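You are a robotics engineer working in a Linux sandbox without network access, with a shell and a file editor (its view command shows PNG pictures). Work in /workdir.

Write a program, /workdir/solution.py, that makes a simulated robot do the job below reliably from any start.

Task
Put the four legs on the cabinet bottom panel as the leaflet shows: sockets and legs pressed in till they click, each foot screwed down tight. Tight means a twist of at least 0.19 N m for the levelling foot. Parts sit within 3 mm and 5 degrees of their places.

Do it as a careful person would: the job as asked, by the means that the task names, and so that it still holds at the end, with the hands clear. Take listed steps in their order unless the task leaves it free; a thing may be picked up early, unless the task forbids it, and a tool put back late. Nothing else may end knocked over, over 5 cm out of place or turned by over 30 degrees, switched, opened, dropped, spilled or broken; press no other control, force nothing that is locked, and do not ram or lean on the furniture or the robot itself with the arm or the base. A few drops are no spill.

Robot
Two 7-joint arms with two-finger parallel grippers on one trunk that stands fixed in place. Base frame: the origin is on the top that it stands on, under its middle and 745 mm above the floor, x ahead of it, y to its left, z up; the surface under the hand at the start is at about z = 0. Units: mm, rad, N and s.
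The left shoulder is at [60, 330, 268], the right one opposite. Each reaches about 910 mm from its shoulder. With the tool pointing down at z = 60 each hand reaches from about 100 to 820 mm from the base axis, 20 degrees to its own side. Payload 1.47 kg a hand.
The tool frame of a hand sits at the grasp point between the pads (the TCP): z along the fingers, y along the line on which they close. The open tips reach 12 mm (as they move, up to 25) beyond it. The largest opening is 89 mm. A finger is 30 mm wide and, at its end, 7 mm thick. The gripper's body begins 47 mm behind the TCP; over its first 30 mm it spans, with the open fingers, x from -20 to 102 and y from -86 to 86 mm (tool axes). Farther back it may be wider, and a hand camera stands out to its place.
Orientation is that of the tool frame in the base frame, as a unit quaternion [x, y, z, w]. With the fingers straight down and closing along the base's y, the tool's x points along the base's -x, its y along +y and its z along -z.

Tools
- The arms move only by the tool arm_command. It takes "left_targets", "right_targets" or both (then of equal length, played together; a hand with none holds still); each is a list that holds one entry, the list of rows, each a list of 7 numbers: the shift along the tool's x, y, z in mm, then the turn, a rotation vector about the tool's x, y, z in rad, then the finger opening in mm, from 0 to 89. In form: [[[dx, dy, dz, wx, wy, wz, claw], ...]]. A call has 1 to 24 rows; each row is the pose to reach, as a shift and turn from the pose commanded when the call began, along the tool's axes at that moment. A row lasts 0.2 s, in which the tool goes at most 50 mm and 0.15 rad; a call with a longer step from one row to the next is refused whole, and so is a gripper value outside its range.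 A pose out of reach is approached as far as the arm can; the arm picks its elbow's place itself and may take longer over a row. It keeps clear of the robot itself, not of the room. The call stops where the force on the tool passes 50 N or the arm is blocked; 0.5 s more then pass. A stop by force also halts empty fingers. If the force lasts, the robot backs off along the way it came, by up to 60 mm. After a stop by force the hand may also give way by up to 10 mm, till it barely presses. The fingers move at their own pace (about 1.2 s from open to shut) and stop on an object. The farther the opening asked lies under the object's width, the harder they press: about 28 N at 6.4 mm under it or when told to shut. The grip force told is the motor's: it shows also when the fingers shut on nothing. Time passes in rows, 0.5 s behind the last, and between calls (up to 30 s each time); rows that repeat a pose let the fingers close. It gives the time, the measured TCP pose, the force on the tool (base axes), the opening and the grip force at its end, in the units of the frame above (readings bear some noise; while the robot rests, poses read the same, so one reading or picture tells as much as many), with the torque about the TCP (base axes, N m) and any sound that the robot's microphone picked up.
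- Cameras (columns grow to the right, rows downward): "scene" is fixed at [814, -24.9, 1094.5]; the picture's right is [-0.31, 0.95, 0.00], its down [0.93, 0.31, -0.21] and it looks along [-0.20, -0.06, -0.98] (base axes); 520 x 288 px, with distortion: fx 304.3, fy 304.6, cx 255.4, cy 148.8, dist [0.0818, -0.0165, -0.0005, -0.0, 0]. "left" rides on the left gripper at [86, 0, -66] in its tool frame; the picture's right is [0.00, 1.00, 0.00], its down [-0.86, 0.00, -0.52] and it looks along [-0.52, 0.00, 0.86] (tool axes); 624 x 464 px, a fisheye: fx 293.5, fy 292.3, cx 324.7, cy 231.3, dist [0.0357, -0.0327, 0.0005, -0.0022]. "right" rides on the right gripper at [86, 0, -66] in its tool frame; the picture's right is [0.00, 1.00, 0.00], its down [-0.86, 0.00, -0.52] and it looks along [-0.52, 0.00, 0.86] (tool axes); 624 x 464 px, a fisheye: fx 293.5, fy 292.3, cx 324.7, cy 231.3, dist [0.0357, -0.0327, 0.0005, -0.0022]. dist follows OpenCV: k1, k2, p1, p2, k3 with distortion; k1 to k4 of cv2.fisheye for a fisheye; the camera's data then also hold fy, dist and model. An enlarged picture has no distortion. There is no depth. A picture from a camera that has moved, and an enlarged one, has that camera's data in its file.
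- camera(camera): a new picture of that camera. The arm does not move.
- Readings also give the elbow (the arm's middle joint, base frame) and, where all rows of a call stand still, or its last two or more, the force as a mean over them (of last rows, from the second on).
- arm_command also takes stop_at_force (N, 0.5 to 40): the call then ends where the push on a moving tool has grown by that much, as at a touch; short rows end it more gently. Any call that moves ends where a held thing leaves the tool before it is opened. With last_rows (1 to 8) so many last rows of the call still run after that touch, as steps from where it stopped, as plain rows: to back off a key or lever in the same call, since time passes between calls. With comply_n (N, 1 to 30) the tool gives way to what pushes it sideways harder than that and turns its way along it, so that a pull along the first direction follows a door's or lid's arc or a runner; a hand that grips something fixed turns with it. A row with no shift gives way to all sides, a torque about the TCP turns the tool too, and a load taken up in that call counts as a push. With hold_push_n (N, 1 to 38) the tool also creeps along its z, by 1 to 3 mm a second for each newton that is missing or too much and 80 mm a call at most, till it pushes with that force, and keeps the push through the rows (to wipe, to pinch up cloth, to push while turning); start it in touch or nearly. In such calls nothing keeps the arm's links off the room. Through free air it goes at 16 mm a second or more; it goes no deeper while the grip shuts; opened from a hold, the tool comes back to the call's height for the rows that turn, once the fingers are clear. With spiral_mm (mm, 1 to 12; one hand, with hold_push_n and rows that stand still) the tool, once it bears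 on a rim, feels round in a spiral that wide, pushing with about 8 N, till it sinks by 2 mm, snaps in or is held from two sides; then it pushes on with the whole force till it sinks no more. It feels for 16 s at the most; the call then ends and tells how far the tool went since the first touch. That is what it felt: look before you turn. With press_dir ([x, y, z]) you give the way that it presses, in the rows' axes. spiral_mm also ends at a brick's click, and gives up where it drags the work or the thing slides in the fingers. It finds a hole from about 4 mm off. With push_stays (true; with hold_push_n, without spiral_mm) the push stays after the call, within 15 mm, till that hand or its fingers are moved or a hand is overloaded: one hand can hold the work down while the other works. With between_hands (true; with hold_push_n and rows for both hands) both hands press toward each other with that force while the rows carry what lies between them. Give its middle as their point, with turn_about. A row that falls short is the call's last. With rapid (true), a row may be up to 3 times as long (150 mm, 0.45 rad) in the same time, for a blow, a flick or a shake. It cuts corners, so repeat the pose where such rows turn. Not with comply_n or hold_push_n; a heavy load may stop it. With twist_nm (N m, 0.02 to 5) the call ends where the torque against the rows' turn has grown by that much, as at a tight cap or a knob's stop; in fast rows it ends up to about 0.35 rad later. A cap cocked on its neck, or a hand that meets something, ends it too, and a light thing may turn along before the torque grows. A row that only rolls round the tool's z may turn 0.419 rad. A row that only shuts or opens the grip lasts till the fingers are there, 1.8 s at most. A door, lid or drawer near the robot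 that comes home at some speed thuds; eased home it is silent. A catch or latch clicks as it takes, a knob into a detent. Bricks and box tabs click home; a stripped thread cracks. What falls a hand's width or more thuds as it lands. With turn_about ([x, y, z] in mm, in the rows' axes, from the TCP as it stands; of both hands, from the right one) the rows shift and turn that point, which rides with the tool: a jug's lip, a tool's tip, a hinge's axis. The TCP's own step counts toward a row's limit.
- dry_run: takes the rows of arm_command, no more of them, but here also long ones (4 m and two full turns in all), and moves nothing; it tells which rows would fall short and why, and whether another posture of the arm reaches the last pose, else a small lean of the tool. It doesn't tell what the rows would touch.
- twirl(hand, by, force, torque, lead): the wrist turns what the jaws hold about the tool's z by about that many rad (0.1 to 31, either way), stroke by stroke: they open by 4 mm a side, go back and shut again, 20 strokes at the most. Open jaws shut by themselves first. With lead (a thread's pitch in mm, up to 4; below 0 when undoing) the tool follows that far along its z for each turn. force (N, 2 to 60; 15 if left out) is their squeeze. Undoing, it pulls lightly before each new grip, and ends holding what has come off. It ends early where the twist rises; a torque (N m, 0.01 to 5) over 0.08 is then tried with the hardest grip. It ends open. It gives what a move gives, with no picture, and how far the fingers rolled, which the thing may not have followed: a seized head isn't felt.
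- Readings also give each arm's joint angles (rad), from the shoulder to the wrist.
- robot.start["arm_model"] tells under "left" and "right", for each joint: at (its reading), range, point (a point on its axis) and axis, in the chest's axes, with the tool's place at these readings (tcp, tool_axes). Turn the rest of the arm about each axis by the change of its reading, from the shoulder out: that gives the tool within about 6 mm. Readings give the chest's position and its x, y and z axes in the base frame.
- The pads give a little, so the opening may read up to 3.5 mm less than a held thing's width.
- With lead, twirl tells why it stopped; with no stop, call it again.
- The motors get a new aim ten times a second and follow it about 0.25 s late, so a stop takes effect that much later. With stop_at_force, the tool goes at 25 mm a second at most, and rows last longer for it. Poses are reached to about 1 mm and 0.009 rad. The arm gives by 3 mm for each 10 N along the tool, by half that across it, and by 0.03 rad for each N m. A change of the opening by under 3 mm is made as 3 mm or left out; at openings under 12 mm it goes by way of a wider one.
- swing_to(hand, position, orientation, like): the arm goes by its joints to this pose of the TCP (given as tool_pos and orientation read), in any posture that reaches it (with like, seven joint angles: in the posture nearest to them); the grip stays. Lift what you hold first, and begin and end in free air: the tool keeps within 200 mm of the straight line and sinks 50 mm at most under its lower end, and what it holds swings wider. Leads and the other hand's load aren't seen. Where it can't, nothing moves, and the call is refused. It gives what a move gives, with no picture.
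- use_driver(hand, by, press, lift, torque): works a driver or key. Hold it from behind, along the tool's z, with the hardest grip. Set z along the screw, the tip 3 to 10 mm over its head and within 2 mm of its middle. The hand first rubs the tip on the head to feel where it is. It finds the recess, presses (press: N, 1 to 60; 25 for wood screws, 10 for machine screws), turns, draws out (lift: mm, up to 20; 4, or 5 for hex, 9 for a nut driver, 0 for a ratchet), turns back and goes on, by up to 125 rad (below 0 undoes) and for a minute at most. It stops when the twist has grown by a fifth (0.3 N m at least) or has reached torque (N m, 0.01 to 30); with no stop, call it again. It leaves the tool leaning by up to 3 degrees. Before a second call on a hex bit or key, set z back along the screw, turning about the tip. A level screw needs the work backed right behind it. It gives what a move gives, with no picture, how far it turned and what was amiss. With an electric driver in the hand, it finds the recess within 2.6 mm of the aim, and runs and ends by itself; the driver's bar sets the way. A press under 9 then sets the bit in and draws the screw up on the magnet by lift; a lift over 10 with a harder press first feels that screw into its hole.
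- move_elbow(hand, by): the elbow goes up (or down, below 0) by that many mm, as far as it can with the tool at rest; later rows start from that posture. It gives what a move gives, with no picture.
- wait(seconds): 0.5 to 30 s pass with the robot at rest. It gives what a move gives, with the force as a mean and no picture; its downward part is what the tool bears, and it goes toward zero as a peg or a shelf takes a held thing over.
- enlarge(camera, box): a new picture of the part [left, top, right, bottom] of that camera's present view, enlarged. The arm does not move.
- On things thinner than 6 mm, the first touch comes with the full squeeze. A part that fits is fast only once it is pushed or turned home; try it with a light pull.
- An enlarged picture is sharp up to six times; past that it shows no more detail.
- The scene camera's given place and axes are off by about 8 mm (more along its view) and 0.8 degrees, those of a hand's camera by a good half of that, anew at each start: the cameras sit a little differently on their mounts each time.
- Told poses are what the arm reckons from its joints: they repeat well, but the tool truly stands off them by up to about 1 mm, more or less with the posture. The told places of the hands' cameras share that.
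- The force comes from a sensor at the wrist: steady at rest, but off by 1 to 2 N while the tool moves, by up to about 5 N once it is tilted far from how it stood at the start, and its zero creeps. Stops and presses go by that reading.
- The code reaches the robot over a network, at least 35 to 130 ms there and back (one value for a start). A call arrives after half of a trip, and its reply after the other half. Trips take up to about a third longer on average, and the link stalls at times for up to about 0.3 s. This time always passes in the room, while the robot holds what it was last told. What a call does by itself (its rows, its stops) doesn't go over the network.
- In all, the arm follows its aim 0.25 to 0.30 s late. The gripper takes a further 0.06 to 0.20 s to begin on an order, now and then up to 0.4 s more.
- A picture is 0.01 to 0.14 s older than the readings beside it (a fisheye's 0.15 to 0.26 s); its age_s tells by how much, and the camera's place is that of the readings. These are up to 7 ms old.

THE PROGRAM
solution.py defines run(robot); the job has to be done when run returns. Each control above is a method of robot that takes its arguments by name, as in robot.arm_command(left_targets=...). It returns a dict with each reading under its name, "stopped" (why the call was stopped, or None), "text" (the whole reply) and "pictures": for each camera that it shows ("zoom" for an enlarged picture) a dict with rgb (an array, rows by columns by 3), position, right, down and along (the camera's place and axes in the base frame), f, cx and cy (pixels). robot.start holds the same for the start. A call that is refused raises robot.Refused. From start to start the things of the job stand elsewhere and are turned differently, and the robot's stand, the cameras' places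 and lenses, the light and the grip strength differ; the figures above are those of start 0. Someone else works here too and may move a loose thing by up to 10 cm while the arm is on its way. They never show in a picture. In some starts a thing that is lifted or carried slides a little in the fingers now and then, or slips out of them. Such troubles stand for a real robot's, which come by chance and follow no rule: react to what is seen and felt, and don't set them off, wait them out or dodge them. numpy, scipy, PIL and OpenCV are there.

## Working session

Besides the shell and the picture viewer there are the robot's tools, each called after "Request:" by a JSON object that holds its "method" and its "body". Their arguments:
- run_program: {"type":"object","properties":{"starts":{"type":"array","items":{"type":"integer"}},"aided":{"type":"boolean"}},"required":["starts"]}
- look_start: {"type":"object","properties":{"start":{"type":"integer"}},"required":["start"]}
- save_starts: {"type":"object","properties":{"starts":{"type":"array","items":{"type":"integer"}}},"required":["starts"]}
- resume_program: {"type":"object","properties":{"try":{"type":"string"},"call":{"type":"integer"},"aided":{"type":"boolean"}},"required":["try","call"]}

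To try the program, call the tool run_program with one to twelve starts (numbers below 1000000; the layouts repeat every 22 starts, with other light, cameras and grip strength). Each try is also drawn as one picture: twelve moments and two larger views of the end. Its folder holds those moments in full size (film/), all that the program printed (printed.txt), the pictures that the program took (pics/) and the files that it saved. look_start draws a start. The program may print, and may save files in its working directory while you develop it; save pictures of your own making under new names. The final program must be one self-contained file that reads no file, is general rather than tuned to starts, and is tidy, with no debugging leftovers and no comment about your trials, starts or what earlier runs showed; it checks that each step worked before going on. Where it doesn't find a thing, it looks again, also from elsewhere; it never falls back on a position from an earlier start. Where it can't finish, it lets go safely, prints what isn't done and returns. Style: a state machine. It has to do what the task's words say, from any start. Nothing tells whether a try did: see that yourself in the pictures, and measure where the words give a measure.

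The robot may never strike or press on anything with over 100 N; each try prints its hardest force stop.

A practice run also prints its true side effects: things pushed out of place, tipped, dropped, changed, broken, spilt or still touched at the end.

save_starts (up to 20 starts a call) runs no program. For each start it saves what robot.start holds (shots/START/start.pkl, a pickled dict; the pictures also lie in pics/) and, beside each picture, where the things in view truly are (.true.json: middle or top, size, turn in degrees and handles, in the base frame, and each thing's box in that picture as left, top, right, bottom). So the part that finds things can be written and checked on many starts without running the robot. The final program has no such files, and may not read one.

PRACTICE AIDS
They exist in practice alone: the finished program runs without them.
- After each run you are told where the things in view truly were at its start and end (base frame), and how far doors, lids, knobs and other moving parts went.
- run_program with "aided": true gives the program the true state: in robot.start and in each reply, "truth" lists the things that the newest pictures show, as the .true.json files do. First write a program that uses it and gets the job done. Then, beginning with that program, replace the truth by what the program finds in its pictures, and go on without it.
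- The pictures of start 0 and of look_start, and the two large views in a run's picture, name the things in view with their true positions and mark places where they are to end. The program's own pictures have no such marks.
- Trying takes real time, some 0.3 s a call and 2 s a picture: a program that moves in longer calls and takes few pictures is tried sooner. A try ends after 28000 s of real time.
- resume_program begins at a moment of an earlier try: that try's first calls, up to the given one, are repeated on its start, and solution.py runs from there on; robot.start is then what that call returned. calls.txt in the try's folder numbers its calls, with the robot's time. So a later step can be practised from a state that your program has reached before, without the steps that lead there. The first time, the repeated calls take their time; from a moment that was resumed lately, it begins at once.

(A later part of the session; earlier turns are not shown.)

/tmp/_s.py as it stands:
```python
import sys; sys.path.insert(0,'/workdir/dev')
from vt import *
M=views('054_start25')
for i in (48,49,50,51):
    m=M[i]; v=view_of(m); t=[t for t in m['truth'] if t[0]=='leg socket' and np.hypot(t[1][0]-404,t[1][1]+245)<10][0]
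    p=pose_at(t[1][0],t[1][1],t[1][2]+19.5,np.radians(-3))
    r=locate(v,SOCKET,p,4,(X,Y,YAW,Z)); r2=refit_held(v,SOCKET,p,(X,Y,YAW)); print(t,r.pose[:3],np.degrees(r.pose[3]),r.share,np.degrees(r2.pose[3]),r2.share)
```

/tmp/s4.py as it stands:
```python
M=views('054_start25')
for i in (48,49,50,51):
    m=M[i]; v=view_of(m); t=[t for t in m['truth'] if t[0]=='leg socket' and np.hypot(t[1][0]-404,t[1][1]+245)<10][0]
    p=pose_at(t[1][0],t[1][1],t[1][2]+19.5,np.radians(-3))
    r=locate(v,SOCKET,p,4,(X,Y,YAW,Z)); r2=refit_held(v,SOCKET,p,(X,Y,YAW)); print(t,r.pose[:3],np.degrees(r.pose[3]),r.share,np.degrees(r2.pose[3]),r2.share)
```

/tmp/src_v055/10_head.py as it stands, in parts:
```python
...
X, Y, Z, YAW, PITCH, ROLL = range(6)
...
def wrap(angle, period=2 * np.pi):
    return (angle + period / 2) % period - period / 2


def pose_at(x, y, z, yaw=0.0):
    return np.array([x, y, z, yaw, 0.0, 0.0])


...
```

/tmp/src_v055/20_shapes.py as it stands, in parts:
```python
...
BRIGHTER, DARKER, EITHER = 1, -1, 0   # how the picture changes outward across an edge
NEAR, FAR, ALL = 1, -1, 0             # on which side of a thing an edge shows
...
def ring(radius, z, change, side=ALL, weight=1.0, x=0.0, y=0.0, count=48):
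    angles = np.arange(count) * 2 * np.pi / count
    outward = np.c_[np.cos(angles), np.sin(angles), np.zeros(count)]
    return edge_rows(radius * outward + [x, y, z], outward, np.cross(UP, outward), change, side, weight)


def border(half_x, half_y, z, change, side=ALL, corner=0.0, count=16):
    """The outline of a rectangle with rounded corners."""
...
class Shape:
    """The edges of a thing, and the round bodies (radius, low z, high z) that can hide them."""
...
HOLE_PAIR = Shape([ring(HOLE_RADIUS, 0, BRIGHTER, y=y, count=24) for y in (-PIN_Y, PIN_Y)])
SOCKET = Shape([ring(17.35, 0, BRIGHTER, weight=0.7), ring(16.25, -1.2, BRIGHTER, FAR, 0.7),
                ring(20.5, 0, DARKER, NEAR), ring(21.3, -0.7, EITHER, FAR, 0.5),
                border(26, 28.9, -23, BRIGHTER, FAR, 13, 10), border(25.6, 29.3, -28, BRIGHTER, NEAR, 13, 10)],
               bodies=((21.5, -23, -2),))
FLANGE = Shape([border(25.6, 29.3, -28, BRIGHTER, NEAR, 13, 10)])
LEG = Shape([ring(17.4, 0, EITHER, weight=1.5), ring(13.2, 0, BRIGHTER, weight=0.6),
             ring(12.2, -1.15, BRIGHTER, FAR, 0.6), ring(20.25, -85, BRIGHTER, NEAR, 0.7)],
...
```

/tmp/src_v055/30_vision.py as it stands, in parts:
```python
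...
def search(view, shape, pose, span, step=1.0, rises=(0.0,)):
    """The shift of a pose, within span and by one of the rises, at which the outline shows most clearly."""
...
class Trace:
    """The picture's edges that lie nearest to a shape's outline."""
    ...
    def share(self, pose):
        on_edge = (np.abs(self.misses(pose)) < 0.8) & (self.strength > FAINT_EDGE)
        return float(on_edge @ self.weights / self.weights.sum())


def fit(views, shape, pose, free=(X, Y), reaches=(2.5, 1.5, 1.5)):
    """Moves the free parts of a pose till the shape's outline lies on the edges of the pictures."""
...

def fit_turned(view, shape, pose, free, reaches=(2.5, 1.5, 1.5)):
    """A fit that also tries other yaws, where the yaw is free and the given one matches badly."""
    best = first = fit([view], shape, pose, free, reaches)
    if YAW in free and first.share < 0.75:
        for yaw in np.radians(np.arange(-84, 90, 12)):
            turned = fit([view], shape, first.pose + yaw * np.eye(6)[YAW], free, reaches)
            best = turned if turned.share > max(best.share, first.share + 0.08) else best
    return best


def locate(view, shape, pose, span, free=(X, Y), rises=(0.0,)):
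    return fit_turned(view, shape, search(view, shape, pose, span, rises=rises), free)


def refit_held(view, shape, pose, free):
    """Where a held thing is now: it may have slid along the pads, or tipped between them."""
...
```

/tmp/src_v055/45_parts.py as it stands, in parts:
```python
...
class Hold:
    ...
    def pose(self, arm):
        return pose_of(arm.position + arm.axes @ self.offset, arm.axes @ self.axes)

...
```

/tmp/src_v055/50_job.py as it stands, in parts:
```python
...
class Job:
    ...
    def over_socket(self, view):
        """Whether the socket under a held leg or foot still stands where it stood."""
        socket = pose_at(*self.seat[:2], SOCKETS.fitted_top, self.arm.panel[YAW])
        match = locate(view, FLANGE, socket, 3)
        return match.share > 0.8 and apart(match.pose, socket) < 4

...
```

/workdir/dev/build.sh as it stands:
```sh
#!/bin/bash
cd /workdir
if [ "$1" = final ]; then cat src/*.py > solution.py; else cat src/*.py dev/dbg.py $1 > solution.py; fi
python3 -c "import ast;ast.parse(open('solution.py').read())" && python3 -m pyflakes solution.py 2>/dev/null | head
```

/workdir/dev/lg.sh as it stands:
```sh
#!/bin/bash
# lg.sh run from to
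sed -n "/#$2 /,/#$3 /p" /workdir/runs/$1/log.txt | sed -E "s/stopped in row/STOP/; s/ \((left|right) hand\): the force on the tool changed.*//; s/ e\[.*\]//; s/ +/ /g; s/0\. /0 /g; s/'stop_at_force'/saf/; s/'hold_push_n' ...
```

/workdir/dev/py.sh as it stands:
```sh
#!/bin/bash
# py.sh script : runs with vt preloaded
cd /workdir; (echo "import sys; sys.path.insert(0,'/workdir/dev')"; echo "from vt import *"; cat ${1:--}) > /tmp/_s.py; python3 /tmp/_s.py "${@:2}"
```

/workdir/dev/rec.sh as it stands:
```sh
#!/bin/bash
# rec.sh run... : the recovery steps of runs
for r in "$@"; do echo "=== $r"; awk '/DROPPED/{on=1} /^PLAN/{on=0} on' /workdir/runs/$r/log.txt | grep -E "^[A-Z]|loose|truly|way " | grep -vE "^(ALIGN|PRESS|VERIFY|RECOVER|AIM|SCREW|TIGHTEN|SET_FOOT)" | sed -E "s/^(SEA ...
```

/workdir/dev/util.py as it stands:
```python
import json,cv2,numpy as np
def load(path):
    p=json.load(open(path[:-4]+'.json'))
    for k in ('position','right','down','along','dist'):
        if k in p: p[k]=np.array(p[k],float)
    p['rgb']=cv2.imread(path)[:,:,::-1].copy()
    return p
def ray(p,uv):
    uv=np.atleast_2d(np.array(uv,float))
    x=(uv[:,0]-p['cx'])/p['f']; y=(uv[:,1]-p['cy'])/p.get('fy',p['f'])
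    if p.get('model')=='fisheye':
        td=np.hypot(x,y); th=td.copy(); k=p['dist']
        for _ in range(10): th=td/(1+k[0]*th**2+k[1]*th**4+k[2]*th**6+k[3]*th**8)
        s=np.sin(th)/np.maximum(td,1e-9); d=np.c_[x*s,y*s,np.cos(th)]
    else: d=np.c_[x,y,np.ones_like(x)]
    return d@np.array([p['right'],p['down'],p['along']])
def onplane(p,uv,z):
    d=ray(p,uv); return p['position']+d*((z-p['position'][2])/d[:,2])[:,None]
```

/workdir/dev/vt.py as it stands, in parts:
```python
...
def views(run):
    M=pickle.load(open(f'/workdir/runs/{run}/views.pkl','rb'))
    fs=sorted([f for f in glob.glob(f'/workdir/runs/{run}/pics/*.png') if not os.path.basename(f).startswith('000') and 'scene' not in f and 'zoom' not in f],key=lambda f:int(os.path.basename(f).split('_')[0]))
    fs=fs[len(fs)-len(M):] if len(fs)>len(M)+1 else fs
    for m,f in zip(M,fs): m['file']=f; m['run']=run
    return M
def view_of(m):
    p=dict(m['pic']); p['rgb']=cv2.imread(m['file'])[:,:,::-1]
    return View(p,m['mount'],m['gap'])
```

```bash
cd /workdir; cat dev/vt.py; dev/build.sh; cat > /tmp/s5.py <<'E'
M=views('054_start25')
ims=[]
for i in (48,49,50,51):
    m=M[i]; v=view_of(m); t=[t for t in m['truth'] if t[0]=='leg socket' and np.hypot(t[1][0]-404,t[1][1]+245)<10][0]
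    print(i,m['state'],t,m['position'],m['gap'])
    p=pose_at(t[1][0],t[1][1],t[1][2]+19.5,np.radians(-3))
    out=[]
    for yaw in range(-90,90,15):
        q=p.copy(); q[YAW]=np.radians(yaw)
        r=fit([v],SOCKET,q,(X,Y,Z,YAW))
        tr=Trace(v,Shape(SOCKET.parts[4:],SOCKET.bodies),r.pose,1.5)
        out.append('%d>%.0f:%.2f/%.2f'%(yaw,np.degrees(r.pose[YAW]),r.share,tr.share(r.pose) if tr.usable else -1))
    print(' '.join(out))
E
dev/py.sh /tmp/s5.py
```

```text
import sys,glob,json,pickle,time; sys.path.insert(0,'/workdir/dev')
from util import load
exec(''.join(open(f).read() for f in sorted(glob.glob('/workdir/src/[123]*.py'))))
np.set_printoptions(precision=2,suppress=True,linewidth=200)
def truth(f):
    t=json.load(open(f[:-4]+'.true.json'))
    return t if isinstance(t,list) else t.get('things',t)
def draw(view,items,box=None,k=1):
    im=view.rgb.astype(np.uint8)[:,:,::-1].copy()
    im=cv2.resize(im,None,fx=k,fy=k,interpolation=cv2.INTER_CUBIC)
    for shape,pose in items:
        rows,pts,nr,_=view.outline(shape,pose)
        for u in view.project(pts): cv2.circle(im,tuple(np.round(((u+.5)*k-.5)*16).astype(int)),12,(0,0,255),-1,cv2.LINE_AA,4)
    return im
def crop(view,shape,pose,size=360,gam=.7):
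    rows,pts,nr,_=view.outline(shape,pose)
    if len(pts)==0: return np.zeros((size,size,3),np.uint8)
    u=view.project(pts); c=(u.min(0)+u.max(0))/2; w=np.ptp(u,axis=0).max()*.5+10; k=size/2/w
    M=np.array([[k,0,size/2-k*c[0]],[0,k,size/2-k*c[1]]])
    im=cv2.warpAffine((255*(view.rgb/255)**gam).astype(np.uint8)[:,:,::-1],M,(size,size),flags=cv2.INTER_CUBIC)
    for p in u: cv2.circle(im,tuple(np.round((M@[*p,1])*16).astype(int)),14,(0,0,255),-1,cv2.LINE_AA,4)
    return im
def sheet(ims,cols,out='/tmp/m.png'):
    while len(ims)%cols: ims.append(np.zeros_like(ims[0]))
    cv2.imwrite(out,np.vstack([np.hstack(ims[i:i+cols]) for i in range(0,len(ims),cols)]))
import os
def views(run):
    M=pickle.load(open(f'/workdir/runs/{run}/views.pkl','rb'))
    fs=sorted([f for f in glob.glob(f'/workdir/runs/{run}/pics/*.png') if not os.path.basename(f).startswith('000') and 'scene' not in f and 'zoom' not in f],key=lambda f:int(os.path.basename(f).split('_')[0]))
    fs=fs[len(fs)-len(M):] if len(fs)>len(M)+1 else fs
    for m,f in zip(M,fs): m['file']=f; m['run']=run
    return M
def view_of(m):
    p=dict(m['pic']); p['rgb']=cv2.imread(m['file'])[:,:,::-1]
    return View(p,m['mount'],m['gap'])
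48 verify ('leg socket', [403.0, -243.0, 38.0], 110.0, 0) [ 403.8 -245.3  120.9] 75.5
-90>-85:0.54/0.49 -75>-74:0.53/0.54 -60>-58:0.55/0.57 -45>-53:0.45/0.33 -30>-24:0.49/0.38 -15>-10:0.55/0.52 0>2:0.47/0.34 15>20:0.70/0.98 30>20:0.70/0.98 45>48:0.52/0.35 60>60:0.55/0.35 75>78:0.52/0.24
49 grip ('leg socket', [403.0, -243.0, 38.0], 110.0, 0) [ 401.9 -243.8   58.2] 75.5
-90>-88:0.41/0.44 -75>-77:0.36/0.36 -60>-63:0.36/0.46 -45>-43:0.34/0.40 -30>-28:0.37/0.39 -15>-14:0.39/0.36 0>-1:0.38/0.23 15>14:0.33/0.33 30>28:0.34/0.32 45>46:0.42/0.47 60>57:0.37/0.36 75>77:0.35/0.44
50 aim ('leg socket', [405.0, -244.0, 109.0], 113.0, 1) [ 404.1 -244.5  130. ] 42.9
-90>-83:0.40/0.35 -75>-77:0.37/0.15 -60>-59:0.44/0.27 -45>-48:0.43/0.24 -30>-31:0.39/0.32 -15>-12:0.55/0.21 0>-4:0.64/0.28 15>23:0.75/1.00 30>23:0.76/1.00 45>42:0.43/0.25 60>61:0.37/0.19 75>72:0.41/0.24
51 align ('leg socket', [404.0, -245.0, 45.0], 115.0, 0) [ 403.5 -245.3   65.9] 42.9
-90>-88:0.61/0.35 -75>-72:0.62/0.30 -60>-53:0.62/0.19 -45>-43:0.65/0.42 -30>-33:0.65/0.47 -15>-14:0.64/0.17 0>-0:0.65/0.44 15>18:0.62/0.22 30>25:0.69/0.75 45>47:0.65/0.30 60>61:0.60/0.38 75>76:0.60/0.35
```

```bash
cd /workdir; cat > /tmp/s6.py <<'E'
import collections
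BOTH=Shape(SOCKET.parts[4:],SOCKET.bodies)
def sh(v,s,p):
    tr=Trace(v,s,p,1.5); return tr.share(p) if tr.usable else 0
res=collections.defaultdict(list)
for run in sorted(os.listdir('runs')):
    if not run.startswith(('050','051','054')): continue
    M=views(run)
    for m in M:
        if not m['task'].endswith('socket') or m['state'] not in('find','grip','aim','align','verify'): continue
        ts=[t for t in m['truth'] if t[0]=='leg socket' and np.hypot(t[1][0]-m['position'][0],t[1][1]-m['position'][1])<12 and t[3]<3]
        if not ts: continue
        t=ts[0]; v=view_of(m)
        p=pose_at(t[1][0],t[1][1],t[1][2]+19.5,np.radians(t[2]-90))
        r=fit([v],SOCKET,search(v,SOCKET,p,3,rises=(-2,0,2)),(X,Y,Z,YAW))
        others=[fit([v],SOCKET,r.pose+y*np.eye(6)[YAW],(X,Y,Z,YAW)) for y in np.radians(np.arange(-84,90,12))]
        others=[o for o in others if abs(wrap(o.pose[YAW]-r.pose[YAW],np.pi))>0.1]
        res[m['state']].append((r.share,sh(v,BOTH,r.pose),sh(v,FLANGE,r.pose),max(sh(v,BOTH,o.pose) for o in others),max(sh(v,FLANGE,o.pose) for o in others)))
for k,a in res.items():
    a=np.array(a); print(k,len(a)); print(' true share/both/near  min',a[:,:3].min(0),'p5',np.percentile(a[:,:3],5,axis=0),'med',np.median(a[:,:3],0)); print(' wrong both/near max',a[:,3:].max(0),'med',np.median(a[:,3:],0),' margin min',(a[:,1]-a[:,3]).min(),(a[:,2]-a[:,4]).min())
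E
time dev/py.sh /tmp/s6.py
```

```text
find 69
 true share/both/near  min [0.66 0.96 0.94] p5 [0.71 0.97 1.  ] med [0.83 1.   1.  ]
 wrong both/near max [0.68 0.71] med [0.49 0.5 ]  margin min 0.2962398373983739 0.2941176470588235
grip 73
 true share/both/near  min [0.65 0.56 0.61] p5 [0.87 0.91 1.  ] med [0.95 1.   1.  ]
 wrong both/near max [0.62 0.72] med [0.39 0.44]  margin min -0.054409005628517804 -0.11507936507936511
aim 57
 true share/both/near  min [0.66 0.84 0.84] p5 [0.71 0.95 0.95] med [0.85 1.   1.  ]
 wrong both/near max [0.53 0.61] med [0.33 0.33]  margin min 0.475 0.3928571428571429
align 63
 true share/both/near  min [0.49 0.74 0.74] p5 [0.62 0.79 0.79] med [0.83 0.95 0.94]
 wrong both/near max [0.75 0.78] med [0.58 0.56]  margin min 0.10526315789473684 0.10526315789473684
verify 52
 true share/both/near  min [0.66 0.96 1.  ] p5 [0.69 0.98 1.  ] med [0.84 1.   1.  ]
 wrong both/near max [0.66 0.78] med [0.49 0.5 ]  margin min 0.32063008130081294 0.2222222222222222
real	2m58.556s
user	2m55.578s
sys	0m0.323s
```

```bash
cd /workdir; python3 - <<'E'
import re
p='src/20_shapes.py'; s=open(p).read()
old=s[s.index('SOCKET = Shape([ring(17.35'):s.index('LEG = Shape([ring(17.4, 0, EITHER, weight=1.5)')]
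new='''FLANGE_FRONT = Shape([border(25.6, 29.3, -28, BRIGHTER, NEAR, 13, 10)])
FLANGE = Shape([border(26, 28.9, -23, BRIGHTER, FAR, 13, 10), *FLANGE_FRONT.parts], bodies=((21.5, -23, -2),))
SOCKET = Shape([ring(17.35, 0, BRIGHTER, weight=0.7), ring(16.25, -1.2, BRIGHTER, FAR, 0.7),
                ring(20.5, 0, DARKER, NEAR), ring(21.3, -0.7, EITHER, FAR, 0.5), *FLANGE.parts], FLANGE.bodies)
'''
s=s.replace(old,new); open(p,'w').write(s)
p='src/50_job.py'; s=open(p).read()
s=s.replace('locate(view, FLANGE, socket, 3)','locate(view, FLANGE_FRONT, socket, 3)'); open(p,'w').write(s)
p='src/30_vision.py'; s=open(p).read()
old=s[s.index('def fit_turned'):s.index('def locate(')]
new='''def fit_turned(view, shape, pose, free, reaches=(2.5, 1.5, 1.5)):
    """A fit that also tries other yaws for a socket whose flange doesn't match."""
    def flange_share(match):
        trace = Trace(view, FLANGE, match.pose, 1.5)
        return trace.share(match.pose) if trace.usable else 0.0

    first = fit([view], shape, pose, free, reaches)
    if shape is not SOCKET or YAW not in free or flange_share(first) > 0.7:
        return first
    turns = np.outer(np.radians(np.arange(-84, 90, 12)), np.eye(6)[YAW])
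    best = max((fit([view], shape, first.pose + yaw, free, reaches) for yaw in turns), key=flange_share)
    return best if flange_share(best) > max(0.7, flange_share(first) + 0.2) else first


'''
s=s.replace(old,new); open(p,'w').write(s)
E
dev/py.sh /tmp/s4.py; grep -n "FLANGE" src/*.py | cut -c1-120; dev/build.sh dev/drop.py
```

```text
('leg socket', [403.0, -243.0, 38.0], 110.0, 0) [ 402.49 -244.18   56.69] 19.891779603010875 0.6988416988416989 19.892078329956885 0.6988416988416989
('leg socket', [403.0, -243.0, 38.0], 110.0, 0) [ 401.23 -244.47   56.72] -3.988010297364784 0.6115830115830115 19.87943441797346 0.6521400778210117
('leg socket', [405.0, -244.0, 109.0], 113.0, 1) [ 404.42 -244.82  128.89] 22.947558774275866 0.7219047619047618 22.71423607250275 0.6721153846153847
('leg socket', [404.0, -245.0, 45.0], 115.0, 0) [ 403.94 -245.94   64.79] 24.73467003554534 0.6904761904761905 24.72494485070424 0.6742857142857143
src/20_shapes.py:91:FLANGE_FRONT = Shape([border(25.6, 29.3, -28, BRIGHTER, NEAR, 13, 10)])
src/20_shapes.py:92:FLANGE = Shape([border(26, 28.9, -23, BRIGHTER, FAR, 13, 10), *FLANGE_FRONT.parts], bodies=((21.5, -
src/20_shapes.py:94:                ring(20.5, 0, DARKER, NEAR), ring(21.3, -0.7, EITHER, FAR, 0.5), *FLANGE.parts], FLA
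src/30_vision.py:169:        trace = Trace(view, FLANGE, match.pose, 1.5)
src/50_job.py:214:        match = locate(view, FLANGE_FRONT, socket, 3)
```

```bash
cd /workdir; grep -l "slipped out\|thud" runs/*/printed.txt | tr '\n' ' '; echo; grep -h "held moved" runs/0[45]*/printed.txt | wc -l; grep "held moved" runs/0[45]*/printed.txt | cut -c1-170 | tail -30
```

```text
runs/007_start2/printed.txt runs/032_start24/printed.txt runs/032_start25/printed.txt runs/033_start31/printed.txt runs/040_start32/printed.txt runs/051_start56/printed.txt runs/051_start57/printed.txt runs/051_start58/printed.txt runs/051_start59/printed.txt runs/053_start22/printed.txt runs/053_start23/printed.txt runs/053_start24/printed.txt runs/053_start25/printed.txt runs/054_start22/printed.txt runs/054_start23/printed.txt runs/054_start24/printed.txt runs/054_start25/printed.txt 
25
runs/040_start32/printed.txt:held moved the near left socket # 97 [ 1.06 -0.23  0.79] [-8.35  3.14  0.  ] 0.87
runs/040_start32/printed.txt:held moved the far right leg # 211 [ 0.73 -0.52 -3.69] [0. 0. 0.] 0.68
runs/041_start42/printed.txt:held moved the far left leg # 161 [ 1.58  0.55 -3.35] [0. 0. 0.] 0.72
runs/050_start47/printed.txt:held moved the near right socket # 138 [-0.43 -0.8   0.34] [-7.47  0.    0.  ] 0.8
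runs/050_start52/printed.txt:held moved the near left socket # 89 [-0.61  0.16  0.29] [6.93 0.   0.  ] 0.84
runs/050_start54/printed.txt:held moved the near left socket # 87 [ 0.42 -0.31  0.49] [-6.65  0.    0.  ] 0.79
runs/053_start24/printed.txt:held moved the near right leg # 313 [ 1.01 -2.27  0.87] [0. 0. 0.] 0.7
runs/053_start25/printed.txt:held moved the near left socket # 153 [-0.14 -0.    0.33] [-3.9  0.   0. ] 0.83
runs/053_start25/printed.txt:held moved the far right socket # 181 [-0.57 -0.36 -0.05] [4.53 0.   0.  ] 0.94
runs/053_start25/printed.txt:held moved the far left leg # 338 [-0.14 -0.3  -2.39] [0. 0. 0.] 0.87
runs/054_start25/printed.txt:held moved the far right socket # 171 [-0.63 -0.1   0.16] [6.34 0.   0.  ] 0.93
runs/054_start25/printed.txt:held moved the near right socket # 208 [1.21 0.36 0.83] [-2.32  0.    0.  ] 0.63
runs/054_start25/printed.txt:held moved the near right socket # 218 [0.93 0.57 1.87] [-3.36  0.    0.  ] 0.6
runs/054_start25/printed.txt:held moved the near right socket # 220 [-0.21 -0.14 -0.08] [-1.56  0.    0.  ] 0.65
runs/054_start25/printed.txt:held moved the near right socket # 223 [ 0.17  0.18 -0.27] [-6.67  0.    0.  ] 0.6
runs/054_start25/printed.txt:held moved the near right socket # 228 [0.14 0.16 0.33] [3.44 0.   0.  ] 0.55
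runs/054_start25/printed.txt:held moved the near right socket # 230 [-0.22 -0.38 -0.4 ] [-1.81  0.    0.  ] 0.59
runs/054_start25/printed.txt:held moved the near right socket # 232 [-0.31 -0.09 -0.3 ] [-0.07  0.    0.  ] 0.54
runs/054_start25/printed.txt:held moved the near right socket # 239 [-0.46  0.07  0.38] [5.06 0.   0.  ] 0.63
runs/054_start25/printed.txt:held moved the near right socket # 241 [0.7  0.19 0.57] [1.56 0.   0.  ] 0.62
runs/054_start25/printed.txt:held moved the near right socket # 253 [-0.1   0.14 -0.28] [-2.65  0.    0.  ] 0.58
runs/054_start25/printed.txt:held moved the near right socket # 257 [-0.34 -0.34 -0.14] [-2.08  0.    0.  ] 0.59
runs/054_start25/printed.txt:held moved the near right socket # 266 [-0.25 -0.16 -0.37] [-1.84  0.    0.  ] 0.57
runs/054_start25/printed.txt:held moved the near right socket # 271 [ 0.64 -0.14  0.37] [1.95 0.   0.  ] 0.58
runs/054_start25/printed.txt:held moved the near right socket # 273 [-0.08  0.46  0.37] [-1.46  0.    0.  ] 0.66
```

Request:
{"method": "run_program", "body": {"starts": [22,23,24,25], "aided": true}}

```text
start 22: the program ran to its end; ended at 1184 s after 783 calls; force stops 0; side effects: none; picture: runs/056_start22/film.png
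truly, at the start (base frame, mm): leg socket middle [590.0, -476.0, 31.0], turned 93.0 degrees; cabinet leg middle [400.0, -486.0, 59.0], turned 93.0 degrees; levelling foot middle [495.0, -481.0, 27.0], turned 93.0 degrees; leg socket middle [585.0, -384.0, 31.0], turned 93.0 degrees; cabinet leg middle [395.0, -394.0, 59.0], turned 93.0 degrees; levelling foot middle [490.0, -389.0, 27.0], turned 93.0 degrees; leg socket middle [580.0, 229.0, 31.0], turned 90.0 degrees; cabinet leg middle [390.0, 229.0, 59.0], turned 90.0 degrees; levelling foot middle [485.0, 229.0, 27.0], turned 90.0 degrees; leg socket middle [580.0, 321.0, 31.0], turned 90.0 degrees; cabinet leg middle [390.0, 321.0, 59.0], turned 90.0 degrees; levelling foot middle [485.0, 321.0, 27.0], turned 90.0 degrees; leg holder middle [485.0, 275.0, 11.0], turned 90.0 degrees; cabinet bottom panel middle [485.0, -75.0, 9.0], turned 90.0 degrees; cabinet base leaflet middle [182.0, -45.0, 133.0], turned 93.0 degrees; leg holder middle [492.0, -435.0, 11.0], turned 93.0 degrees
truly, at the end (base frame, mm): leg socket middle [405.0, -245.0, 27.0], turned 90.0 degrees; cabinet leg middle [406.0, -245.0, 79.0], turned 65.0 degrees; levelling foot middle [406.0, -245.0, 129.0], turned 76.0 degrees; leg socket middle [565.0, -245.0, 27.0], turned 90.0 degrees; cabinet leg middle [565.0, -245.0, 79.0], turned 51.0 degrees; levelling foot middle [565.0, -245.0, 129.0], turned 100.0 degrees; leg socket middle [565.0, 95.0, 27.0], turned 90.0 degrees; cabinet leg middle [565.0, 95.0, 79.0], turned 90.0 degrees; levelling foot middle [565.0, 95.0, 129.0], turned 97.0 degrees; leg socket middle [405.0, 95.0, 27.0], turned 90.0 degrees; cabinet leg middle [405.0, 95.0, 79.0], turned 90.0 degrees; levelling foot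 middle [405.0, 95.0, 129.0], turned -137.0 degrees; leg holder middle [485.0, 275.0, 11.0], turned 90.0 degrees; leg holder middle [492.0, -435.0, 11.0], turned 93.0 degrees
truly, parts that move: vice handle turns from 0 (shut) to 4900 (open) degrees: 0 at the start, 0 to 0 on the way, 0 at the end
heard thud grip the near left socket # 87
dropped the near left socket # 87
At the near left socket: dropped on purpose
heard thud grip the far right leg # 267
dropped the far right leg # 267
At the far right leg: dropped on purpose
heard thud grip the near left foot # 482
dropped the near left foot # 482
At the near left foot: dropped on purpose
calls 783 looks 144

start 23: the program ran to its end; ended at 1346 s after 875 calls; force stops 0; side effects: none; picture: runs/056_start23/film.png
truly, at the start (base frame, mm): leg socket middle [590.0, -578.0, 31.0], turned 93.0 degrees; cabinet leg middle [400.0, -588.0, 59.0], turned 93.0 degrees; levelling foot middle [495.0, -583.0, 27.0], turned 93.0 degrees; leg socket middle [585.0, -486.0, 31.0], turned 93.0 degrees; cabinet leg middle [395.0, -496.0, 59.0], turned 93.0 degrees; levelling foot middle [490.0, -491.0, 27.0], turned 93.0 degrees; leg socket middle [579.0, 144.0, 31.0], turned 93.0 degrees; cabinet leg middle [389.0, 133.0, 59.0], turned 93.0 degrees; levelling foot middle [484.0, 138.0, 27.0], turned 93.0 degrees; leg socket middle [573.0, 236.0, 31.0], turned 93.0 degrees; cabinet leg middle [384.0, 225.0, 59.0], turned 93.0 degrees; levelling foot middle [479.0, 230.0, 27.0], turned 93.0 degrees; leg holder middle [481.0, 184.0, 11.0], turned 93.0 degrees; cabinet base leaflet middle [190.0, -64.0, 133.0], turned 92.0 degrees; cabinet bottom panel middle [485.0, -175.0, 9.0], turned 90.0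 degrees; leg holder middle [492.0, -537.0, 11.0], turned 93.0 degrees
truly, at the end (base frame, mm): leg socket middle [404.0, -345.0, 27.0], turned 90.0 degrees; cabinet leg middle [404.0, -345.0, 79.0], turned 90.0 degrees; levelling foot middle [441.0, -425.0, 32.0], turned -99.0 degrees; leg socket middle [564.0, -345.0, 27.0], turned 90.0 degrees; cabinet leg middle [564.0, -345.0, 79.0], turned 90.0 degrees; levelling foot middle [564.0, -345.0, 129.0], turned 101.0 degrees; leg socket middle [565.0, -6.0, 27.0], turned 90.0 degrees; cabinet leg middle [565.0, -5.0, 79.0], turned 90.0 degrees; levelling foot middle [565.0, -5.0, 129.0], turned 98.0 degrees; leg socket middle [405.0, -5.0, 27.0], turned 90.0 degrees; cabinet leg middle [405.0, -5.0, 79.0], turned 88.0 degrees; levelling foot middle [405.0, -5.0, 129.0], turned 103.0 degrees; leg holder middle [492.0, -537.0, 11.0], turned 93.0 degrees; leg holder middle [481.0, 184.0, 11.0], turned 93.0 degrees; cabinet base leaflet middle [190.0, -64.0, 133.0], turned 92.0 degrees
truly, parts that move: vice handle turns from 0 (shut) to 4900 (open) degrees: 0 at the start, 0 to 0 on the way, 0 at the end
heard thud grip the far left socket # 62
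dropped the far left socket # 62
At the far left socket: dropped on purpose
held moved the far left socket # 135 [ 5.54 -0.43 -7.84] [ 2.48 -5.7   0.  ] 0.62
heard thud set_down the far left socket # 140
  in set_down # 140
At the far left socket: stopped in row 4 (left hand): the held thing left the tool; the commanded pose is now the measured one
  in set_down # 143
At the far left socket: it can't be set down
heard thud grip the near left socket # 201
dropped the near left socket # 201
At the near left socket: dropped on purpose
heard thud grip the far right socket # 284
dropped the far right socket # 284
At the far right socket: dropped on purpose
held moved the far right socket # 348 [ 0.51 -1.01  0.  ] [4.08 0.   0.  ] 0.95
heard pop tighten the far left foot # 543
heard thud grip the near left foot # 584
dropped the near left foot # 584
At the near left foot: dropped on purpose
heard pop tighten the near left foot # 693
heard pop tighten the far right foot # 781
heard thud grip the near right foot # 811
dropped the near right foot # 811
At the near right foot: dropped on purpose
At the near right foot: the hand can't get at where it lies
Not done: the near right foot
calls 875 looks 182

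start 24: the program ran to its end; ended at 536 s after 381 calls; force stops 0; side effects: lg foot on the floor; picture: runs/056_start24/film.png
truly, at the start (base frame, mm): leg socket middle [580.0, -471.0, 31.0], turned 90.0 degrees; cabinet leg middle [390.0, -471.0, 59.0], turned 90.0 degrees; levelling foot middle [485.0, -471.0, 27.0], turned 90.0 degrees; leg socket middle [580.0, -379.0, 31.0], turned 90.0 degrees; cabinet leg middle [390.0, -379.0, 59.0], turned 90.0 degrees; levelling foot middle [485.0, -379.0, 27.0], turned 90.0 degrees; leg socket middle [580.0, 229.0, 31.0], turned 90.0 degrees; cabinet leg middle [390.0, 229.0, 59.0], turned 90.0 degrees; levelling foot middle [485.0, 229.0, 27.0], turned 90.0 degrees; leg socket middle [580.0, 321.0, 31.0], turned 90.0 degrees; cabinet leg middle [390.0, 321.0, 59.0], turned 90.0 degrees; levelling foot middle [485.0, 321.0, 27.0], turned 90.0 degrees; leg holder middle [485.0, 275.0, 11.0], turned 90.0 degrees; cabinet bottom panel middle [485.0, -75.0, 9.0], turned 90.0 degrees; leg holder middle [485.0, -425.0, 11.0], turned 90.0 degrees; cabinet base leaflet middle [201.0, -48.0, 133.0], turned 85.0 degrees
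truly, at the end (base frame, mm): leg socket middle [405.0, -245.0, 27.0], turned 90.0 degrees; cabinet leg middle [405.0, -245.0, 79.0], turned 90.0 degrees; levelling foot middle [485.0, -471.0, 27.0], turned 90.0 degrees; leg socket middle [565.0, -245.0, 27.0], turned 90.0 degrees; cabinet leg middle [565.0, -245.0, 79.0], turned 90.0 degrees; levelling foot middle [485.0, -379.0, 27.0], turned 90.0 degrees; leg socket middle [565.0, 94.0, 27.0], turned 90.0 degrees; cabinet leg middle [565.0, 95.0, 79.0], turned 90.0 degrees; levelling foot middle [1495.0, 1074.0, -725.0], turned -124.0 degrees; leg socket middle [405.0, 94.0, 27.0], turned 90.0 degrees; cabinet leg middle [405.0, 95.0, 79.0], turned 84.0 degrees; levelling foot middle [485.0, 321.0, 27.0], turned 90.0 degrees; leg holder middle [485.0, 275.0, 11.0], turned 90.0 degrees; leg holder middle [485.0, -425.0, 11.0], turned 90.0 degrees
truly, parts that move: vice handle turns from 0 (shut) to 4900 (open) degrees: 0 at the start, 0 to 0 on the way, 0 at the end
heard thud grip the near right socket # 138
dropped the near right socket # 138
At the near right socket: dropped on purpose
heard thud grip the near left leg # 193
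dropped the near left leg # 193
At the near left leg: dropped on purpose
heard thud grip the far left foot # 321
dropped the far left foot # 321
At the far left foot: dropped on purpose
heard thud, thud, thud recover the far left foot # 322
Not done: the far left foot, the near left foot, the far right foot, the near right foot
calls 381 looks 98

start 25: the program ran to its end; ended at 620 s after 367 calls; force stops 0; side effects: none; picture: runs/056_start25/film.png
truly, at the start (base frame, mm): leg socket middle [580.0, -471.0, 31.0], turned 90.0 degrees; cabinet leg middle [390.0, -471.0, 59.0], turned 90.0 degrees; levelling foot middle [485.0, -471.0, 27.0], turned 90.0 degrees; leg socket middle [580.0, -379.0, 31.0], turned 90.0 degrees; cabinet leg middle [390.0, -379.0, 59.0], turned 90.0 degrees; levelling foot middle [485.0, -379.0, 27.0], turned 90.0 degrees; leg socket middle [580.0, 229.0, 31.0], turned 90.0 degrees; cabinet leg middle [390.0, 229.0, 59.0], turned 90.0 degrees; levelling foot middle [485.0, 229.0, 27.0], turned 90.0 degrees; leg socket middle [580.0, 321.0, 31.0], turned 90.0 degrees; cabinet leg middle [390.0, 321.0, 59.0], turned 90.0 degrees; levelling foot middle [485.0, 321.0, 27.0], turned 90.0 degrees; cabinet bottom panel middle [485.0, -75.0, 9.0], turned 90.0 degrees; cabinet base leaflet middle [196.0, -58.0, 133.0], turned 85.0 degrees; leg holder middle [485.0, 275.0, 11.0], turned 90.0 degrees; leg holder middle [485.0, -425.0, 11.0], turned 90.0 degrees
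truly, at the end (base frame, mm): leg socket middle [404.0, -245.0, 27.0], turned 90.0 degrees; cabinet leg middle [390.0, -471.0, 59.0], turned 90.0 degrees; levelling foot middle [485.0, -471.0, 27.0], turned 90.0 degrees; leg socket middle [564.0, -245.0, 27.0], turned 90.0 degrees; cabinet leg middle [390.0, -379.0, 59.0], turned 90.0 degrees; levelling foot middle [485.0, -379.0, 27.0], turned 90.0 degrees; leg socket middle [564.0, 95.0, 27.0], turned 90.0 degrees; cabinet leg middle [432.0, 262.0, 41.0], turned 132.0 degrees; levelling foot middle [485.0, 229.0, 27.0], turned 90.0 degrees; leg socket middle [404.0, 95.0, 27.0], turned 90.0 degrees; cabinet leg middle [390.0, 321.0, 59.0], turned 90.0 degrees; levelling foot middle [486.0, 321.0, 27.0], turned 90.0 degrees; leg holder middle [485.0, 275.0, 11.0], turned 90.0 degrees; leg holder middle [485.0, -425.0, 11.0], turned 90.0 degrees
dropped the near left socket # 87
At the near left socket: dropped on purpose
heard thud aim the near left socket # 143
  in aim # 143
At the near left socket: stopped in row 6 (left hand): the held thing left the tool; the commanded pose is now the measured one
  in aim # 145
At the near left socket: it has slipped out of the fingers
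held moved the far right socket # 231 [-0.63 -1.03 -0.16] [5.48 0.   0.  ] 0.92
heard thud grip the far left leg # 278
dropped the far left leg # 278
At the far left leg: dropped on purpose
At the far left leg: the hand can't get at where it lies
At the far left leg: the hand can't get at where it lies
At the far left leg: the hand can't get at where it lies
At the far left leg: the hand can't get at where it lies
Not done: the far left leg, the near left leg, the far right leg, the near right leg, the far left foot, the near left foot, the far right foot, the near right foot
calls 367 looks 100
```

```bash
cd /workdir; for r in 007_start2 032_start24 032_start25 033_start31 040_start32 053_start25 054_start25; do echo "== $r"; grep -i "thud\|slipped\|left the tool" runs/$r/printed.txt | cut -c1-150 | head -5; done; dev/rec.sh 056_start23 056_start25 | tail -32; dev/lg.sh 056_start25 139 146 200
```

```text
== 007_start2
twirl 134.0 [564.6, 96.3, 146.0] F [-0.1, -0.2, 0.0] T [0.03, -0.01, -0.01] gap 0.0 23.0 the grip shut on nothing ['heard: thud', 'fingers rolled: 3.3
== 032_start24
heard thud aim the near right socket # 165
== 032_start25
heard thud aim the near right socket # 155
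== 033_start31
heard thud aim the far left socket # 63
At the far left socket: stopped in row 5 (left hand): the held thing left the tool; the commanded pose is now the measured one
== 040_start32
heard thud give_up the far left foot # 302
== 053_start25
heard thud grip the near left socket # 85
heard thud grip the far left leg # 231
heard thud grip the far right leg # 390
== 054_start25
heard thud grip the near left socket # 87
heard thud aim the near right socket # 194
At the near right socket: stopped in row 9 (right hand): the held thing left the tool; the commanded pose is now the measured one
At the near right socket: it has slipped out of the fingers
heard thud set_down the near right socket # 274
INSPECT | loose [422.19 109.94 36.28] tilt 1 yaw 0 share 0.70 ev 171 | truly [[422.0, 110.0, 38.0], 90.0, 0)]
PICK_UP | way [0] of 173 [421.64 110.14 61.77] yaw 0 lean 1
SET_DOWN | way [0] of 161 [485.35 -75.2 62.9 ] yaw -0 lean 0
INSPECT | loose [484.2 -75.68 34.61] tilt 1 yaw 0 share 0.72 ev 178 | truly [[484.0, -76.0, 38.0], 90.0, 0)]
GRIP
SETBACK stopped in row 6 (left hand): the held thing left the tool; the commanded pose is now the measured one
SETBACK it has slipped out of the fingers
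SEARCH | loose [435.94 32.32 36.41] tilt 1 yaw 154 share 0.72 ev 173 | truly [[436.0, 32.0, 38.0], 65.0, 0)]
INSPECT | loose [435.62 32.25 35.78] tilt 1 yaw -25 share 0.72 ev 178 | truly [[436.0, 32.0, 38.0], 65.0, 0)]
PICK_UP | way [0] of 205 [435.2 32.39 61.27] yaw 5 lean 1
SET_DOWN | way [0] of 178 [486.47 -75.37 63.4 ] yaw -0 lean -0
INSPECT | loose [485.11 -75.09 34.45] tilt 0 yaw -30 share 0.80 ev 213 | truly [[486.0, -75.0, 38.0], 60.0, 0)]
GRIP
DROPPED the far left leg 0 6
FIND
SEARCH | loose [430.02 264.18 34.85] tilt 109 yaw 140 share 0.54 ev 96 | loose [418.33 236.18 61.86] tilt 44 yaw 112 share 0.31 ev 3 | truly [[432.0, 262.0, 41.0], 132.0, 92)]
INSPECT | loose [431.66 262.64 39.38] tilt 93 yaw 132 share 0.59 ev 130 | truly [[432.0, 262.0, 41.0], 132.0, 92)]
PICK_UP | way none of 0
INSPECT | loose [431.16 262.71 38.83] tilt 92 yaw 132 share 0.58 ev 126 | truly [[432.0, 262.0, 41.0], 132.0, 92)]
PICK_UP | way none of 0
SEARCH | loose [344.31 54.06 71.4 ] tilt 74 yaw 160 share 0.30 ev 2 | truly [[432.0, 262.0, 41.0], 132.0, 92)]
SEARCH | loose [431.08 262.44 38.74] tilt 92 yaw 132 share 0.56 ev 127 | truly [[432.0, 262.0, 41.0], 132.0, 92)]
INSPECT | loose [431.61 262.58 39.09] tilt 92 yaw 131 share 0.56 ev 116 | truly [[432.0, 262.0, 41.0], 132.0, 92)]
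PICK_UP | way none of 0
INSPECT | loose [430.92 262.67 38.42] tilt 92 yaw 132 share 0.57 ev 120 | truly [[432.0, 262.0, 41.0], 132.0, 92)]
PICK_UP | way none of 0
SEARCH | loose [347. -98.49 85.18] tilt 120 yaw -150 share 0.41 ev 31 | loose [ 349.13 -220.58 77.04] tilt 134 yaw -146 share 0.38 ev 29 | truly [[432.0, 262.0, 41.0], 132.0, 92)]
SEARCH | loose [ 354.15 -282.29 73.98] tilt 134 yaw -158 share 0.49 ev 56 | loose [ 345.98 -312.35 78.13] tilt 135 yaw -83 share 0.43 ev 32 | truly [[432.0, 262.0, 41.0], 132.0, 92)]
INSPECT | loose [ 351.15 -282.12 70.92] tilt 132 yaw -158 share 0.44 ev 49 | truly [[432.0, 262.0, 41.0], 132.0, 92)]
GIVE_UP
PARK the far left leg

 #139 look 36 left [('leg socket', [484.0, -76.0, 38.0], 90.0, 0), ('cabinet bottom panel', [485.0, -75.0, 9.0], 90.0, 0)]
 locate ['SOCKET'] [483.96 -75.97 56.31] [0.07 0 0 ] moved [-0.29 -0.3 -0.69] share 0.94
 #140 217.4 l n2 [0 0 0 0 0 0 0.] -> [484.4, -75.7, 59.8] tilt[0 0] F[0.5, -0.4, -0.2] T[0.05, 0.06, 0.01] g42.9 j7 0.83 
 #141 218.6 l n3 [ 0 0 -30 0 0 0 0.] -> [484.1, -75.4, 90.4] tilt[ 0 -2] F[0.1, -0.3, -0.6] T[0.04, 0.01, 0.0] g42.9 j7 0.82 
AIM the near left socket
 #142 219.7 l n2 [ -0 0.16 -79.6 0 0 0 0 ] -> [485.0, -76.5, 170.0] tilt[ 0 -2] F[0.6, -0.4, -0.2] T[0.05, 0.08, 0.01] g42.9 j7 0.81 
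 #143 221.2 l n6 [ -79.38 -171.83 -0.34 0 0 0 0 ] -> [405.3, 95.3, 169.8] tilt[-2 0] F[0.1, -0.1, -0.3] T[0.03, 0.01, 0.01] g22.1 j7 0.59 STOP 6 (left hand): the held thing left the tool; the commande
SETBACK STOP 6 (left hand): the held thing left the tool; the commanded pose is now the measured one
RECOVER the near left socket
AIM the near left socket
 #144 222.2 l n2 [ 0.05 0.13 39.8 0 0 0 0 ] -> [404.9, 95.0, 129.6] tilt[-4 2] F[0.2, -0.4, 0.0] T[0.06, 0.04, 0.01] g0.0 j7 0.59 
 #145 look 37 left 
SETBACK it has slipped out of the fingers
RECOVER the near left socket
 #146 223.7 l n2 [ 0 0 0 0 0 0 16.] -> [404.9, 94.9, 129.7] tilt[-2 0] F[-0.2, 0.0, -0.2] T[0.0, -0.03, 0.0] g16.0 j7 0.59 
```

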